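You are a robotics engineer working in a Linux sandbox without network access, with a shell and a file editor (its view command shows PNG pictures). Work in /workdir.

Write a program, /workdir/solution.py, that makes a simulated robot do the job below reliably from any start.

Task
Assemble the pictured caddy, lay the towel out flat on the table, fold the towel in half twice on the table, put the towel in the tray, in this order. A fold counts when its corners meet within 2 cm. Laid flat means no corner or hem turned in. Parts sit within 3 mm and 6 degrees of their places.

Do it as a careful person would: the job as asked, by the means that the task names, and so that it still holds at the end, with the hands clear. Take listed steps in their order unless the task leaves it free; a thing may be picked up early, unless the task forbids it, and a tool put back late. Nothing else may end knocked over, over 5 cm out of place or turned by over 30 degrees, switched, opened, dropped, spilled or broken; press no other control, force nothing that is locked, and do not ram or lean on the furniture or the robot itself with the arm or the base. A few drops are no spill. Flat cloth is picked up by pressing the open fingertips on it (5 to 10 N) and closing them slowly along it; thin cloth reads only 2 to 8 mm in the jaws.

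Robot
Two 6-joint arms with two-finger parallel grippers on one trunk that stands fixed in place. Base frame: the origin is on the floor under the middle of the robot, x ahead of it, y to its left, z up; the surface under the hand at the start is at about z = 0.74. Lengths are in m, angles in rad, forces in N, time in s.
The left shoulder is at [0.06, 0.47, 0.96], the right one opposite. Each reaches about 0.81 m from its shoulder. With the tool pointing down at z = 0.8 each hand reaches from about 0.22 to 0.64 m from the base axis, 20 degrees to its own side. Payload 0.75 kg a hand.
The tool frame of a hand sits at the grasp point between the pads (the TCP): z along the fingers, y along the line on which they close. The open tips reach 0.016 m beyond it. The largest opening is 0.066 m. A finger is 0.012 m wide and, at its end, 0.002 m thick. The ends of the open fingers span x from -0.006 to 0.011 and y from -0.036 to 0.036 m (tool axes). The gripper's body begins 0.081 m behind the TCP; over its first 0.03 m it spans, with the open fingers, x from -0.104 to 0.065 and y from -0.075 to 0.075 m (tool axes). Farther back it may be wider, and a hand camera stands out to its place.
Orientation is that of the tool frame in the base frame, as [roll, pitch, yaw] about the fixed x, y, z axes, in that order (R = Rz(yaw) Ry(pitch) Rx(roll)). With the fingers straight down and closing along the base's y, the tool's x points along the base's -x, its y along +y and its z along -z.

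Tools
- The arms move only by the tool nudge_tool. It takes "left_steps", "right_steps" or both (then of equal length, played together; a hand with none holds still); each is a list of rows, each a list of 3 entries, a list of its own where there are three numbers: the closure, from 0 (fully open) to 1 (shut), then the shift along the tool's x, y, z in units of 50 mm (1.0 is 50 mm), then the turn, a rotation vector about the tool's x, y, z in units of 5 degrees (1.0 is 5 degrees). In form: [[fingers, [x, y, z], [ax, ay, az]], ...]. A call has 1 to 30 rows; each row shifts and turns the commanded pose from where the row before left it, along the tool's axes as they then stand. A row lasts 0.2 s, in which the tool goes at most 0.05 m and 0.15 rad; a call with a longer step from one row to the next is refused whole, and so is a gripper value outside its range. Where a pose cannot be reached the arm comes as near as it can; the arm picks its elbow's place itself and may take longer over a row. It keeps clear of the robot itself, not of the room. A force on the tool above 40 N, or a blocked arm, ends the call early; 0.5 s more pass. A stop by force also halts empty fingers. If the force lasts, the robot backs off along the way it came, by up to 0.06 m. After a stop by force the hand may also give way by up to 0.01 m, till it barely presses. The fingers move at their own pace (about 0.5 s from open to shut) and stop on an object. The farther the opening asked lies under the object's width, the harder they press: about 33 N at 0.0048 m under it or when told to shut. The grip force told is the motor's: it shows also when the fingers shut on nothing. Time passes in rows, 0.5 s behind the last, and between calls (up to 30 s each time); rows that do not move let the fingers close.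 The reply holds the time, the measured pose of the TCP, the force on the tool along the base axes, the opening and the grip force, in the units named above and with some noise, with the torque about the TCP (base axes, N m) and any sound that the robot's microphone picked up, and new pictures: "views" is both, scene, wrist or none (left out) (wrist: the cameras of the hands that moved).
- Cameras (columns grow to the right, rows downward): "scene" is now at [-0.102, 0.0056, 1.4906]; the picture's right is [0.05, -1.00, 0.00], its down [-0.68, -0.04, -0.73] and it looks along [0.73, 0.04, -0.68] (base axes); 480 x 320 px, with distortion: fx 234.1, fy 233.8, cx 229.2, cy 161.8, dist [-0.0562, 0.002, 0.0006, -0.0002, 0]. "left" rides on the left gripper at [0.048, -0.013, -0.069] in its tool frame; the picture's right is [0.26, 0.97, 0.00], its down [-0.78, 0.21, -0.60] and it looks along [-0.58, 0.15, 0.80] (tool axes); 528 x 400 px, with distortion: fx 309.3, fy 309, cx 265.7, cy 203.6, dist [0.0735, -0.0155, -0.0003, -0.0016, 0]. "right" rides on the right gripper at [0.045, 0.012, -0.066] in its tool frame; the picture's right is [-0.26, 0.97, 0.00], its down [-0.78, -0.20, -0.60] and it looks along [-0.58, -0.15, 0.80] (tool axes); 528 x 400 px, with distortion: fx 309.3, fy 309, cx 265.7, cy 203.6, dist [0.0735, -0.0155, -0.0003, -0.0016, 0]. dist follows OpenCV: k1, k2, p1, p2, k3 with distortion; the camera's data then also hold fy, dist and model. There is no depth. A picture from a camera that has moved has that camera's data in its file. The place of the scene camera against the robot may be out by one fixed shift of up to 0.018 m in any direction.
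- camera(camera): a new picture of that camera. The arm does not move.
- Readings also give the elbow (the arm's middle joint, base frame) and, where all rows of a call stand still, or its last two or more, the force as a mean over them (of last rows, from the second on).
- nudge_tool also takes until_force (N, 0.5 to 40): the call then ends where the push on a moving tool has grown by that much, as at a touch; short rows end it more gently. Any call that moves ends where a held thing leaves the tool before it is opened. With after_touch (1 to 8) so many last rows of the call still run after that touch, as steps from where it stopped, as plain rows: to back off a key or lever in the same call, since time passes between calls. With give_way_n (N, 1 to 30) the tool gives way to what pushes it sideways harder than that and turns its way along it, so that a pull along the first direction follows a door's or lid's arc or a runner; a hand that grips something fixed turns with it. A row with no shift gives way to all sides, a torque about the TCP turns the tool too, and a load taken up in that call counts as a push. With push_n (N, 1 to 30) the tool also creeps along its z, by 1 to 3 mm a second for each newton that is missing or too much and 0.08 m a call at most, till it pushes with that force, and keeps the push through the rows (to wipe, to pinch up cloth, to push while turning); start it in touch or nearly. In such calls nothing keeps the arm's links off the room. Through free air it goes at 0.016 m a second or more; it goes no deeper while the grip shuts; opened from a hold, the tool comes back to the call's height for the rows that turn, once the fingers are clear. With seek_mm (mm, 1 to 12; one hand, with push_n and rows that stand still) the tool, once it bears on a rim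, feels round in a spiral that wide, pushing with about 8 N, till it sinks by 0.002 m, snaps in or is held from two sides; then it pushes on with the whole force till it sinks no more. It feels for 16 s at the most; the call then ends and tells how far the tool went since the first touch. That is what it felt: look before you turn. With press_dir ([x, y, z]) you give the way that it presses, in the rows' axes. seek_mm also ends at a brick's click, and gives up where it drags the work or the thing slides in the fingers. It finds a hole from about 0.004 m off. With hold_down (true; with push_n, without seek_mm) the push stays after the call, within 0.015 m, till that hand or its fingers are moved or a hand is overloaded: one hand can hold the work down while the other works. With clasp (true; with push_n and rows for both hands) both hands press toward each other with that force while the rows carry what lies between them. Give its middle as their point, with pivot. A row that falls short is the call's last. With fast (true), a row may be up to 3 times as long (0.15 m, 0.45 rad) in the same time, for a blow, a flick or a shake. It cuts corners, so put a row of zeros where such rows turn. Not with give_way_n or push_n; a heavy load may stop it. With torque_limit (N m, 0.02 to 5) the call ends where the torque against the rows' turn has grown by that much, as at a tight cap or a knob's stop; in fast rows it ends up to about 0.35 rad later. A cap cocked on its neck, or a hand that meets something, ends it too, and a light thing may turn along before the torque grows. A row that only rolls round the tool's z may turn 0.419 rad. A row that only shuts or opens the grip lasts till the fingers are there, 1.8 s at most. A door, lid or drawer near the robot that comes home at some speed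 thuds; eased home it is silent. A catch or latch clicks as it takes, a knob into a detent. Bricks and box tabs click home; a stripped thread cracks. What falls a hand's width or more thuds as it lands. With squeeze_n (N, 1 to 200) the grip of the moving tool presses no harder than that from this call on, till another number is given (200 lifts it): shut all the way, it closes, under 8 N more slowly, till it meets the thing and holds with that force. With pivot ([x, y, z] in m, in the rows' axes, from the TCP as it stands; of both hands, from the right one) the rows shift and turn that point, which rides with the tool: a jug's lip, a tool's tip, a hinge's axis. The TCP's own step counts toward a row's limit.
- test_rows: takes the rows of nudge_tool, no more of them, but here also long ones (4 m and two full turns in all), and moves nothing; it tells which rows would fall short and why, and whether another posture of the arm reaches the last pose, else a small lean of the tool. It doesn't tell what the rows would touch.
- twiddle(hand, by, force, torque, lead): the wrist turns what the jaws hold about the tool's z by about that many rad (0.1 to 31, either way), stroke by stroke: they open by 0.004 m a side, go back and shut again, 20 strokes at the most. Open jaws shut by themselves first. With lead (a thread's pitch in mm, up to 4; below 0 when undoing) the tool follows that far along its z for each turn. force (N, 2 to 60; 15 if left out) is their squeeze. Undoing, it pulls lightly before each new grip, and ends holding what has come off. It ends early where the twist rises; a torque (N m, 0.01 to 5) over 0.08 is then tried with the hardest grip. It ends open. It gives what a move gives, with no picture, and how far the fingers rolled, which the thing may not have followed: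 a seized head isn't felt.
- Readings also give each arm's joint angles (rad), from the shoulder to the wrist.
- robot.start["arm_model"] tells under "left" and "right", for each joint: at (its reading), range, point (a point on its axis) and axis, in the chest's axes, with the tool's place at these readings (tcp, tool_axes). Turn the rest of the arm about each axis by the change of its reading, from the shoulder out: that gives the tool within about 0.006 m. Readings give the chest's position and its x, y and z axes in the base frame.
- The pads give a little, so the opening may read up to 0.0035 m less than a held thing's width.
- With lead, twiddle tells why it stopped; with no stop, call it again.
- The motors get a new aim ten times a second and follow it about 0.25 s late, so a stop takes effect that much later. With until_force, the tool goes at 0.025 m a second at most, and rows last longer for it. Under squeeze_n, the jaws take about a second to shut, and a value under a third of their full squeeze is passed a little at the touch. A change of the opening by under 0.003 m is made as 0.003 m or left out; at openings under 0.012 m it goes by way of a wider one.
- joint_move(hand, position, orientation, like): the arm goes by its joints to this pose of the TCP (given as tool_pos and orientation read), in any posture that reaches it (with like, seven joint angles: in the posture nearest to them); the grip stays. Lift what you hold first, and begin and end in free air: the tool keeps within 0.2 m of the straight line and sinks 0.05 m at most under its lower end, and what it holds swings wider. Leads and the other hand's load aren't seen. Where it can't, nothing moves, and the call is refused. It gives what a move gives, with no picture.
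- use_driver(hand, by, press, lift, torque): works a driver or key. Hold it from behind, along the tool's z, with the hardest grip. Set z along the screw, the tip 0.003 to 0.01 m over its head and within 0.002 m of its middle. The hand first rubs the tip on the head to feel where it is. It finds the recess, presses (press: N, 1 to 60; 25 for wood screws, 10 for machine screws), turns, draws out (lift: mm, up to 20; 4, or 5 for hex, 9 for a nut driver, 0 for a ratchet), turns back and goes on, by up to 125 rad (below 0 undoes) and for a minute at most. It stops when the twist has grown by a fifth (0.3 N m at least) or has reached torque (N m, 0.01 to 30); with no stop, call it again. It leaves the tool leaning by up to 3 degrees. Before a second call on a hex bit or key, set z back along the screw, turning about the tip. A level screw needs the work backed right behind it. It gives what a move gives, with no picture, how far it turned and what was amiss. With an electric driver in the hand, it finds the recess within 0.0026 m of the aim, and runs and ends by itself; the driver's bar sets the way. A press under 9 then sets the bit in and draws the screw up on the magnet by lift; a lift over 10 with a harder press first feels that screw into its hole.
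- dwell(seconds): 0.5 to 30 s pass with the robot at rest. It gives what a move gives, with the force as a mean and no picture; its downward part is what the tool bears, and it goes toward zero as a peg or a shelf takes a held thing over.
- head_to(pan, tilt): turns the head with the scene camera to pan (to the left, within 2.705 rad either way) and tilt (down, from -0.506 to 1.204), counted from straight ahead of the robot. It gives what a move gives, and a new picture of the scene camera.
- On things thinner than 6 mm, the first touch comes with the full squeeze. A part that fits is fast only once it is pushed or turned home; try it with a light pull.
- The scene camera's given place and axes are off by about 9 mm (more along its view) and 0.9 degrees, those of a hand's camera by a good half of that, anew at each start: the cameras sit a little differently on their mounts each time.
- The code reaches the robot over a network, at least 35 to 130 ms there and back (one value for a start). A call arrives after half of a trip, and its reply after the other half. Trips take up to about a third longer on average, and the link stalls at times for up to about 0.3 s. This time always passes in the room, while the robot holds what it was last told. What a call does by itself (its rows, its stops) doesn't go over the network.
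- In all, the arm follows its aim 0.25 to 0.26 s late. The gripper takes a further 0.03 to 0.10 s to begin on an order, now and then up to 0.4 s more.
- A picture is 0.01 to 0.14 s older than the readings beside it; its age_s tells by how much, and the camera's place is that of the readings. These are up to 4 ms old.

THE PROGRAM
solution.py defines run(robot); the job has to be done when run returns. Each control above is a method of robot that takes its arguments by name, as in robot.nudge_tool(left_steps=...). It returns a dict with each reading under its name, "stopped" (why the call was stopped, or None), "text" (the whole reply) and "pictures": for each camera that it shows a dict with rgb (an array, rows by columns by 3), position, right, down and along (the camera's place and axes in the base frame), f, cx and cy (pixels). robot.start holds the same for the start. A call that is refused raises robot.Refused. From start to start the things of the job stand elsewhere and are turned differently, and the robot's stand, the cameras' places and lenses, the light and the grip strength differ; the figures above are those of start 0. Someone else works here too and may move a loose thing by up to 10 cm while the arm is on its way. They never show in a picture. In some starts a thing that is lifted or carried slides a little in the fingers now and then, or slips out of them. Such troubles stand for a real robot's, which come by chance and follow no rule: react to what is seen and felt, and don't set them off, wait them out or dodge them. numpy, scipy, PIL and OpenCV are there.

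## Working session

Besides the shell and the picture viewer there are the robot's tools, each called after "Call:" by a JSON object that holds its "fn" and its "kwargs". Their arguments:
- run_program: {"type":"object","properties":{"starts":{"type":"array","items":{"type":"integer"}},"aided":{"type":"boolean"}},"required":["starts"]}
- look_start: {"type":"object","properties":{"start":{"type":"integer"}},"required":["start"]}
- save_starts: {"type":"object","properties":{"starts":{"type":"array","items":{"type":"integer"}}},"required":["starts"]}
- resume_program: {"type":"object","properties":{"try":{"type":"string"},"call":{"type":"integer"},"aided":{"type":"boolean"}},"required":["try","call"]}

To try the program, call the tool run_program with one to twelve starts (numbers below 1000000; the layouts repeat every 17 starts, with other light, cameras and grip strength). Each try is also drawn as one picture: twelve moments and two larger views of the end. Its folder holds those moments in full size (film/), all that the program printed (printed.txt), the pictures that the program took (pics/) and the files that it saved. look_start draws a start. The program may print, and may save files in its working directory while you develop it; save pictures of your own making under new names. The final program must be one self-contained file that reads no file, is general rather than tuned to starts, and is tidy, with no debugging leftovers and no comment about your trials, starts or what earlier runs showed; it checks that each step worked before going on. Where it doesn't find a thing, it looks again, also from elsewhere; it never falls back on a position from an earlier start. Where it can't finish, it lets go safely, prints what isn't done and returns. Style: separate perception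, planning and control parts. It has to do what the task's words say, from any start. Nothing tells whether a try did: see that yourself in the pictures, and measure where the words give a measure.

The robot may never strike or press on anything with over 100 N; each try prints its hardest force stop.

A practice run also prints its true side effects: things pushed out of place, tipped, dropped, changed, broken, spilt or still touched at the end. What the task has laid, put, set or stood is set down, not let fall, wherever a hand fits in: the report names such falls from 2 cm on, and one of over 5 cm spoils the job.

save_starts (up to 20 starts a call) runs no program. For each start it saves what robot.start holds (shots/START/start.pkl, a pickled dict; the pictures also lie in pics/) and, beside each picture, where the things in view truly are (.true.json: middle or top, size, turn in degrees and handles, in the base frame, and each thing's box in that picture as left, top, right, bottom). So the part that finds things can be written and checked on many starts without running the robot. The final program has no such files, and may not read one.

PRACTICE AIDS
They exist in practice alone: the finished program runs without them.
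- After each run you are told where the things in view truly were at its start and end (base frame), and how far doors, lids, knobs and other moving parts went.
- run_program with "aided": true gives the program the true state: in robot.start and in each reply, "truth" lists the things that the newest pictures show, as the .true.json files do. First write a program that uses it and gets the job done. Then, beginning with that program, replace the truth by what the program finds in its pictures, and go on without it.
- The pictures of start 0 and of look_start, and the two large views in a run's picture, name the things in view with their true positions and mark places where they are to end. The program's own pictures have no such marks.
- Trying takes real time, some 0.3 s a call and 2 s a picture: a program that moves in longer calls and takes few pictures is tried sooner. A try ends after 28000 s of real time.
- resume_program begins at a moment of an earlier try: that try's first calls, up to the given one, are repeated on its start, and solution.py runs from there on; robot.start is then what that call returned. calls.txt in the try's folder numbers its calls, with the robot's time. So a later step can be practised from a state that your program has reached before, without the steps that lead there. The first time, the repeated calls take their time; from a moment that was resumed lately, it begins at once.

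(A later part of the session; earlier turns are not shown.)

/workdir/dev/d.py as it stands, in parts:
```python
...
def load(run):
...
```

View /workdir/view/a.png

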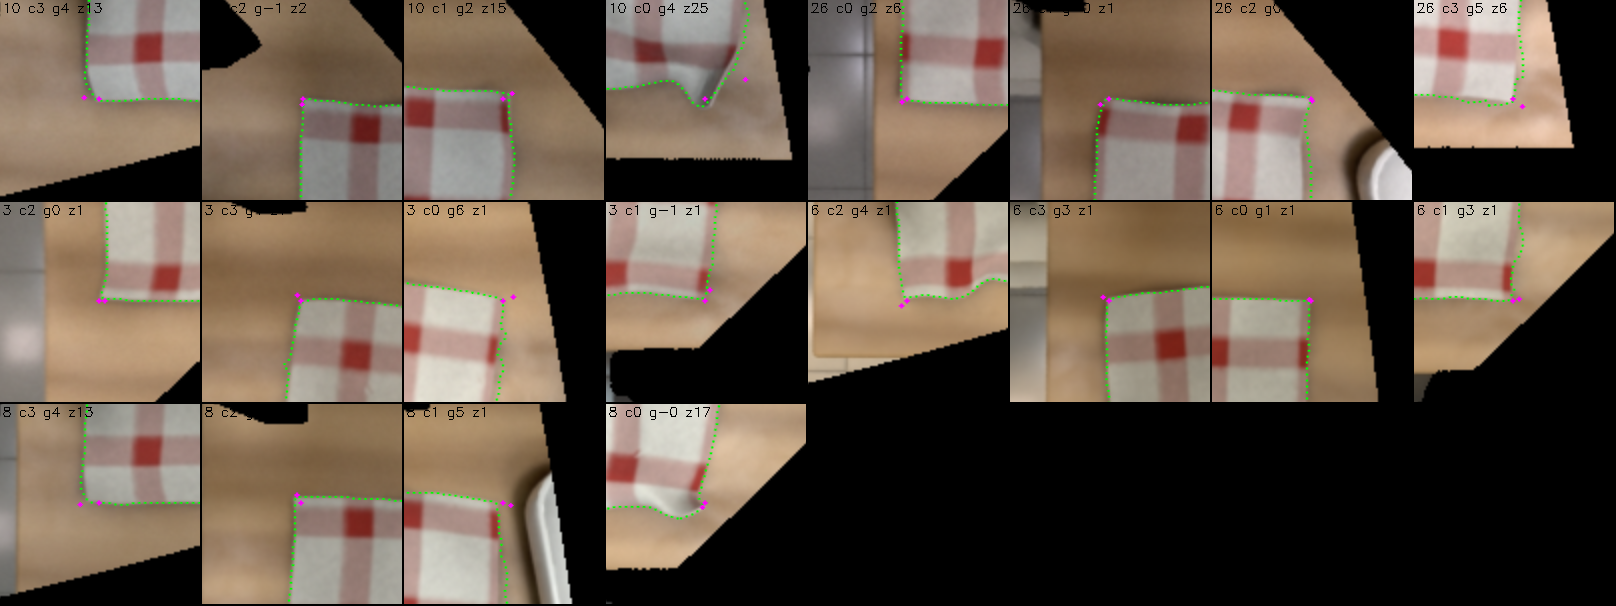

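```bash
cd /workdir; sed -n 56,135p /tmp/src_054/54_towel.py; sed -n '/^class Tip/,/^class Outline/p' /tmp/src_054/24_cloth.py; sed -n '/def trail/,/def take_diagonal/p' src/54_towel.py; python3 - <<'EOF'
import json,glob,numpy as np
for n in range(17):
    f=sorted(glob.glob(f'/workdir/shots/{n}/pics/*scene.true.json') or glob.glob(f'/workdir/shots/{n}/*scene*.true.json'))[0]; T=json.load(open(f)); T=T if isinstance(T,list) else T.get('things',T)
    T={t['name']:t for t in T}; tr=T.get('tray') or T['towel tray']; c=np.array((tr.get('centre') or tr['top'])[:2]); y=np.radians(tr['yaw']+90); y=(y+np.pi/2)%np.pi-np.pi/2; R=np.array([[np.cos(y),-np.sin(y)],[np.sin(y),np.cos(y)]])
    k=T['sink caddy']; ring=np.array(k['centre'][:2])+.048*np.array([np.cos(np.radians(k['yaw'])),np.sin(np.radians(k['yaw']))])
    loc=lambda p:((np.array(p[:2])-c)@R+[0,.12]).round(3).tolist()
    print(n,'from right wall middle: ring',loc(ring),'caddy',loc(k['centre']),'board',[loc(t['centre']) for m,t in T.items() if 'board' in m],'brush',loc(T['pot brush']['centre']),'cup',loc(T['brush cup']['centre']))
EOF
```

```text
        views = []
        for place in places:
            joints = viewing(arm.model, arm.camera.pose(), point(place, TABLE), arm.joints)
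            views += self.rig.play(arm.plan().swing(joints, 0.25, opening=OPENING), look=True)
        return views

    def edge_pinch(self, arm, outline, lines, bite, **limits):
        """The pose for a bite at the cloth's edge on one of some lines (cost, place on the cloth, heading into it)."""
        options = []
        for cost, inner, axis in lines:
            for more, way in swerves(axis, 0.6):
                fingers = outline.border(inner, way) + np.outer([bite.outer, bite.outer + bite.opening], heading(way)[:2])
                if self.place.bare(fingers, 0.018).all():
                    options.append((cost + more, fingers.mean(0), way))
        return pinch_pose(arm.model, options, TABLE + 0.0007, bite.tilt, bite.sweep, **limits)

    def tip_pinch(self, arm, tip, outline, bite=WIDE_BITE):
        """The pose for a bite at a flank of a tip, rather at the one that leads to what the other hand
        holds. A corner itself would keep the crease."""
        other, lines = self.arms[1 - self.arms.index(arm)], []
        for flank in tip.flanks:
            inward = bearing(flank) + np.pi / 2 * np.sign(wrap(tip.inward - bearing(flank)))
            cost = -other.holds * flank @ unit(other.tips[:2] - tip.place)
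            lines.append((cost, tip.place + 0.04 * flank + 0.017 * heading(inward)[:2], inward))
        return self.edge_pinch(arm, outline, lines, bite)

    def take_tip(self, arm, tip, outline):
        """Pinches up a tip of the towel."""
        for bite in BITES:
            outline, = self.look_closely({arm: self.tip_pinch(arm, tip, outline)})
            tip = outline.tip_toward(tip.inward + np.pi, tip.place, 0.05)
            pinch(self.rig, {arm: self.tip_pinch(arm, tip, outline, bite)}, bite)
            if arm.holds:
                return
        raise Failure("a tip of the towel could not be pinched up")

    def side_pinch(self, arm, outline, corners, bite):
        """The pose for a bite at this arm's end of the side between a left and a right corner."""
        index, yaw = self.arms.index(arm), bearing(corners[0] - corners[1]) - np.pi / 2
        inner = corners[index] + 0.017 * heading(yaw)[:2] + bite.insets[index] * unit(corners[1 - index] - corners[index])
        lean = apart(length(corners[0] - corners[1]) - sum(bite.insets) + 0.008, self.facing)[index]
        return self.edge_pinch(arm, outline, [(0, inner, yaw)], bite, like=yaw + self.facing[index], least_lean=lean or -0.75)

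    def slide_corner(self, arm, corner):
        """Slides the near corner that an arm cannot take toward a place where it can."""
        ahead, across = self.lane.local(corner)
        widest, inward = (self.lane.width - 0.035, -0.035) if arm is self.left else (max(across - 0.03, 0.0), 0.035)
        shift = np.clip([np.clip(ahead, 0.045, 0.07) - ahead, np.clip(across, 0.0, widest) - across], -0.07, 0.07)
        path = [self.lane.at(*([ahead + 0.035, across + inward] + share * shift), 0.003) for share in np.linspace(0, 1, 5)]
        drag(self.rig, {self.left: path}, {self.left: pointing_down(-0.6)})

    def near_side(self, outline, bite):
        """The near corners of the towel, once both can be taken, and the outline that shows them."""
        for _ in range(4):
            corners = Hem(outline, self.lane.yaw).corners
            awkward = [(arm, corner) for arm, corner in zip(self.arms, corners)
                       if self.lane.local(corner)[0] < 0.014 or not feasible(self.side_pinch, arm, outline, corners, bite)]
            if not awkward:
                return corners, outline
            self.slide_corner(*awkward[0])
            outline = self.survey()
        raise Failure("the towel's near side did not come within reach")

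    def take_side(self, outline, bites, facing=OUTWARD):
        """Pinches up the near side of the towel at both its corners, trying the bites in turn.
        Returns where the corners lay, and how much cloth each hand has taken."""
        self.facing, taken = facing, np.zeros(2)
        corners, outline = self.near_side(outline, bites[0])
        outlines, yaw = dict.fromkeys(self.arms, outline), bearing(corners[0] - corners[1]) - np.pi / 2
        for bite in bites:
            arms = [arm for arm in self.arms if not arm.holds]
            outlines.update(zip(arms, self.look_closely({arm: self.side_pinch(arm, outlines[arm], corners, bite) for arm in arms})))
            for index in map(self.arms.index, arms):
                corners[index] = outlines[self.arms[index]].corner(corners[index], yaw + np.pi, yaw + np.pi * (0.5 - index))
                taken[index] = bite.flap
            pinch(self.rig, {arm: self.side_pinch(arm, outlines[arm], corners, bite) for arm in arms}, bite)
            missed = [arm for arm in arms if arm.width < bite.thinnest or bite.sweep and left_out(arm.look(), self.place)]
            if not missed:
                return corners, taken
            smooth_out(self.rig, missed, -heading(yaw)) if any(arm.holds for arm in missed) else release(self.rig, missed)
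class Tip:
    """A point of the towel's outline, with the heading from it into the cloth and the directions
    of its two flanks."""

    def __init__(self, contour, index, reach):
        sides = [contour[(index + way * np.arange(reach // 6, reach)) % len(contour)] for way in (1, -1)]
        lines = [fit_line(side) for side in sides]
        self.place = contour[index]
        self.bluntness = length(crossing(*lines) - self.place)
        if self.bluntness < 0.006:
            self.place = crossing(*lines)
        self.inward = bearing(lines[0][1] + lines[1][1])
        self.angle = float(np.arccos(np.clip(lines[0][1] @ lines[1][1], -1, 1)))
        self.roughness = max(line[2] for line in lines)
        self.flanks = [line[1] for line in lines]


class Outline:
    def trail(self, start, run):
        """Hangs the towel from the left hand and trails it over the table from a place. Returns its
        tail and the outline that shows it."""
        arm, way = self.left, heading(0.25)
        rotation = pointing_down(bearing(way) - np.pi / 2)
        carry(self.rig, {arm: [arm.tips + 0.12 * UP]}, 0.2, {arm: [arm.tool[:3, :3]]})
        self.rig.play(arm.plan().swing(arm.plan().reach(self.lane.at(0.1, 0.2, 0.58), rotation), 0.25).wait(2))
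        carry(self.rig, {arm: [start + 0.58 * UP]}, 0.12, {arm: [rotation]})
        carry(self.rig, {arm: [start + ahead * way + height * UP for ahead, height in ((0.04, 0.54), (0.19, 0.42), (run, 0.35))]})
        outline = self.outline()
        return outline.tip_toward(bearing(-way)), outline

    def take_tail(self):
        """Takes the tail of the towel with the right hand, unless it hangs too short for the left
        hand to hold a corner. Tells whether it did."""
        across, run = 0.05, 0.34
        for _ in range(4):
            tail, outline = self.trail(self.lane.at(0.01, across), run)
            if length(tail.place - self.left.tips[:2]) < 0.22:
                return False
            with contextlib.suppress(Failure):
                self.take_tip(self.right, tail, outline)
                return True
            if self.right.tips[2] < TABLE + 0.2:
                self.withdraw([self.right])
            miss = np.clip([0.07, 0.06] - self.lane.local(tail.place), -0.04, 0.06)
            run, across = run + miss[0], across + miss[1]
        raise Failure("the towel's tail did not come within reach")

    def take_diagonal(self, tip, outline):
0 from right wall middle: ring [-0.124, -0.194] caddy [-0.127, -0.146] board [[0.051, -0.151]] brush [0.214, -0.305] cup [0.022, -0.253]
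1 from right wall middle: ring [-0.208, -0.131] caddy [-0.232, -0.172] board [[-0.054, -0.175]] brush [-0.048, -0.25] cup [-0.115, -0.218]
2 from right wall middle: ring [-0.12, -0.201] caddy [-0.105, -0.246] board [[0.075, -0.159]] brush [0.212, -0.169] cup [0.147, -0.237]
3 from right wall middle: ring [-0.018, -0.279] caddy [-0.052, -0.244] board [[0.111, -0.136]] brush [0.167, -0.162] cup [0.092, -0.255]
4 from right wall middle: ring [-0.136, -0.099] caddy [-0.132, -0.147] board [] brush [0.04, -0.352] cup [-0.027, -0.254]
5 from right wall middle: ring [-0.116, -0.267] caddy [-0.121, -0.219] board [] brush [0.141, -0.152] cup [0.07, -0.217]
6 from right wall middle: ring [-0.142, -0.186] caddy [-0.151, -0.139] board [[0.046, -0.147]] brush [0.128, -0.186] cup [-0.037, -0.235]
7 from right wall middle: ring [-0.115, -0.292] caddy [-0.12, -0.244] board [[0.051, -0.141]] brush [0.0, -0.17] cup [-0.017, -0.253]
8 from right wall middle: ring [-0.194, -0.247] caddy [-0.21, -0.201] board [[-0.017, -0.165]] brush [0.018, -0.232] cup [-0.074, -0.213]
9 from right wall middle: ring [-0.201, -0.202] caddy [-0.187, -0.156] board [[-0.01, -0.167]] brush [0.165, -0.21] cup [-0.053, -0.239]
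10 from right wall middle: ring [-0.168, -0.253] caddy [-0.165, -0.205] board [[0.049, -0.122]] brush [0.07, -0.196] cup [-0.001, -0.177]
11 from right wall middle: ring [-0.158, -0.211] caddy [-0.138, -0.167] board [[0.037, -0.156]] brush [0.215, -0.258] cup [-0.025, -0.237]
12 from right wall middle: ring [-0.138, -0.162] caddy [-0.124, -0.208] board [[0.074, -0.128]] brush [0.257, -0.225] cup [0.057, -0.201]
13 from right wall middle: ring [-0.102, -0.171] caddy [-0.12, -0.127] board [[0.053, -0.127]] brush [0.236, -0.189] cup [0.079, -0.206]
14 from right wall middle: ring [-0.211, -0.163] caddy [-0.208, -0.115] board [[-0.011, -0.138]] brush [0.006, -0.196] cup [-0.087, -0.243]
15 from right wall middle: ring [-0.116, -0.278] caddy [-0.127, -0.231] board [[0.052, -0.156]] brush [0.139, -0.197] cup [0.063, -0.202]
16 from right wall middle: ring [-0.081, -0.209] caddy [-0.081, -0.161] board [[0.094, -0.134]] brush [0.182, -0.2] cup [0.096, -0.217]
```

```bash
cd /workdir; wc -l src/* dev/*.py exp/*.py 2>/dev/null | tail -5; cat src/00_head* src/10_geometry*
```

```text
    10 dev/t99.py
    41 dev/tw.py
    61 dev/wrap.py
   110 dev/x.py
  8159 total
"""Assemble the sink caddy, lay the towel flat, fold it twice and put it in the tray.

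The program has five parts: geometry, perception, planning, control and the task itself.
All poses are 4 x 4 matrices in the base frame; lengths are in m, angles in rad.
"""
import collections
import contextlib
import itertools

import cv2
import numpy as np
from scipy.ndimage import gaussian_filter1d, minimum_filter1d
from scipy.spatial.transform import Rotation

TABLE = 0.74        # height of the table top
FINGER_TIP = 0.016  # from the TCP to the ends of the fingers
OPENING = 0.066     # largest opening of a gripper
UP = np.array([0.0, 0.0, 1.0])


class Failure(Exception):
    """A step of the job did not work."""


class Stopped(Failure):
    """A move ended early."""


def report(failure):
    print("trying again:", failure)
# ======================================================================================
# Geometry: poses and the kinematics of the arms
# ======================================================================================

def unit(vector):
    vector = np.asarray(vector, float)
    return vector / np.maximum(np.linalg.norm(vector, axis=-1, keepdims=True), 1e-12)


def length(vector):
    return float(np.linalg.norm(vector))


def wrap(angle, period=2 * np.pi):
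    return (angle + period / 2) % period - period / 2


def heading(angle):
    return np.array([np.cos(angle), np.sin(angle), 0.0])


def bearing(vector):
    return float(np.arctan2(vector[1], vector[0]))


def point(xy, z):
    return np.array([xy[0], xy[1], z], float)


def rot_y(angle):
    c, s = np.cos(angle), np.sin(angle)
    return np.array([[c, 0, s], [0, 1, 0], [-s, 0, c]])


def rot_z(angle):
    c, s = np.cos(angle), np.sin(angle)
    return np.array([[c, -s, 0], [s, c, 0], [0, 0, 1]])


def turn(vector):
    return cv2.Rodrigues(np.array(vector, float))[0]


def turn_vector(rotation):
    return cv2.Rodrigues(np.ascontiguousarray(rotation))[0].ravel()


def pose(rotation=np.eye(3), position=(0, 0, 0)):
    matrix = np.eye(4)
    matrix[:3, :3], matrix[:3, 3] = rotation, position
    return matrix


def small_pose(values):
    """The pose for a rotation vector followed by a shift."""
    return pose(turn(values[:3]), values[3:])


def inverse(frame):
    return pose(frame[:3, :3].T, -frame[:3, :3].T @ frame[:3, 3])


def apply(frame, points):
    return np.asarray(points, float) @ frame[:3, :3].T + frame[:3, 3]


def shifted(frame, shift):
    return pose(frame[:3, :3], frame[:3, 3] + shift)


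def separation(a, b):
    """Distance and angle between two poses."""
    return length(a[:3, 3] - b[:3, 3]), length(turn_vector(a[:3, :3].T @ b[:3, :3]))


def blend(a, b, share):
    rotation = a[:3, :3] @ turn(share * turn_vector(a[:3, :3].T @ b[:3, :3]))
    return pose(rotation, a[:3, 3] + share * (b[:3, 3] - a[:3, 3]))


def pointing_down(yaw, lean=0.0, toward=0.0):
    """Tool rotation with the fingers down, closing across the heading `yaw`; the fingers are
    then tipped by `lean` to point toward the heading `toward`."""
    return turn(lean * heading(toward - np.pi / 2)) @ rot_z(yaw) @ np.diag([-1.0, 1.0, -1.0])


UPPER_ARM = np.array([0.06, 0.0, 0.3])
FOREARM = 0.3
WRIST_TO_TCP = 0.1997
JOINT_LOW = np.array([-3.0, -1.78, 0.06, -2.95, -1.78, -2.98])
JOINT_HIGH = np.array([3.0, 1.19, 3.07, 2.95, 2.16, 2.98])
FULL_STRETCH = 0.602  # longest distance from shoulder to wrist that is used


def links(joints):
    """Rotations of the upper arm, forearm and tool; places of the elbow, wrist and TCP."""
    upper = rot_z(joints[0]) @ rot_y(joints[1])
    fore = upper @ rot_y(joints[2])
    tool = fore @ rot_z(joints[3]) @ rot_y(joints[4]) @ rot_z(joints[5])
    elbow = upper @ UPPER_ARM
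    wrist = elbow + FOREARM * fore[:, 2]
    return (upper, fore, tool), (elbow, wrist, wrist + WRIST_TO_TCP * tool[:, 2])


def forward(joints):
    """The tool's pose, seen from the shoulder."""
    rotations, places = links(joints)
    return pose(rotations[2], places[2])


def backward(tool, near=None, stretch=FULL_STRETCH):
    """Joint angles for a tool pose seen from the shoulder, or None if it is too far."""
    wrist = tool[:3, 3] - WRIST_TO_TCP * tool[:3, 2]
    span, upper = length(wrist), length(UPPER_ARM)
    if not 0.12 < span < stretch:
        return None
    waist, slope = bearing(wrist), np.arccos(wrist[2] / span)
    shoulder = (slope - np.arccos((upper**2 + span**2 - FOREARM**2) / (2 * upper * span))
                - np.arctan2(UPPER_ARM[0], UPPER_ARM[2]))
    fore = slope + np.arccos((FOREARM**2 + span**2 - upper**2) / (2 * FOREARM * span))
    m = (rot_z(waist) @ rot_y(fore)).T @ tool[:3, :3]
    joints = np.array([waist, shoulder, fore - shoulder, np.arctan2(m[1, 2], m[0, 2]),
                       np.arccos(np.clip(m[2, 2], -1, 1)), np.arctan2(m[2, 1], -m[2, 0])])
    if near is None:
        return joints
    flipped = joints * [1, 1, 1, 1, -1, 1] + [0, 0, 0, np.pi, 0, np.pi]
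    return near + min((wrap(q - near) for q in (joints, flipped)), key=length)


def joint_axes(joints):
    """Each joint's axis and a point on it, seen from the shoulder."""
    (upper, fore, tool), (elbow, wrist, _) = links(joints)
    axes = [UP, upper[:, 1], upper[:, 1], fore[:, 2], (fore @ rot_z(joints[3]))[:, 1], tool[:, 2]]
    return np.array(axes), np.array([np.zeros(3), np.zeros(3), elbow, wrist, wrist, wrist])


class Unknown:
    """Some numbers that are estimated from pictures, expected within `spread` of zero."""

    def __init__(self, *spread):
        self.spread = np.array(spread, float)
        self.value = np.zeros(len(spread))


class ArmModel:
    """Where an arm's tool and camera truly are for given readings of its joints."""

    def __init__(self, side):
        self.shoulder = pose(position=(0.06, 0.47 if side == "left" else -0.47, 0.96))
        self.offsets = Unknown(0.01, 0.04, 0.04, 0.08, 0.05, 0.05)
        self.stand = Unknown(0.02, 0.02, 0.02, 0.006, 0.006, 0.012)
        self.mount = Unknown(0.01, 0.01, 0.008, 0.006, 0.006, 0.012)
        self.unknowns = [self.offsets, self.stand, self.mount]
        self.floor = lambda places: TABLE + 0.04  # the heights above which the gripper's body has to stay

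    def base(self):
        return self.shoulder @ small_pose(self.stand.value)

    def tool(self, joints):
        return self.base() @ forward(joints + self.offsets.value)

    def solve(self, tool, near=None):
        """Joint readings that bring the tool to this pose, or None if there are none."""
        offsets = self.offsets.value
        joints = backward(inverse(self.base()) @ tool, None if near is None else near + offsets)
        if joints is None:
            return None
        joints = joints - offsets
        usable = ((joints > JOINT_LOW) & (joints < JOINT_HIGH)).all()
        return joints if usable and length(links(joints)[1][1]) < FULL_STRETCH else None
```

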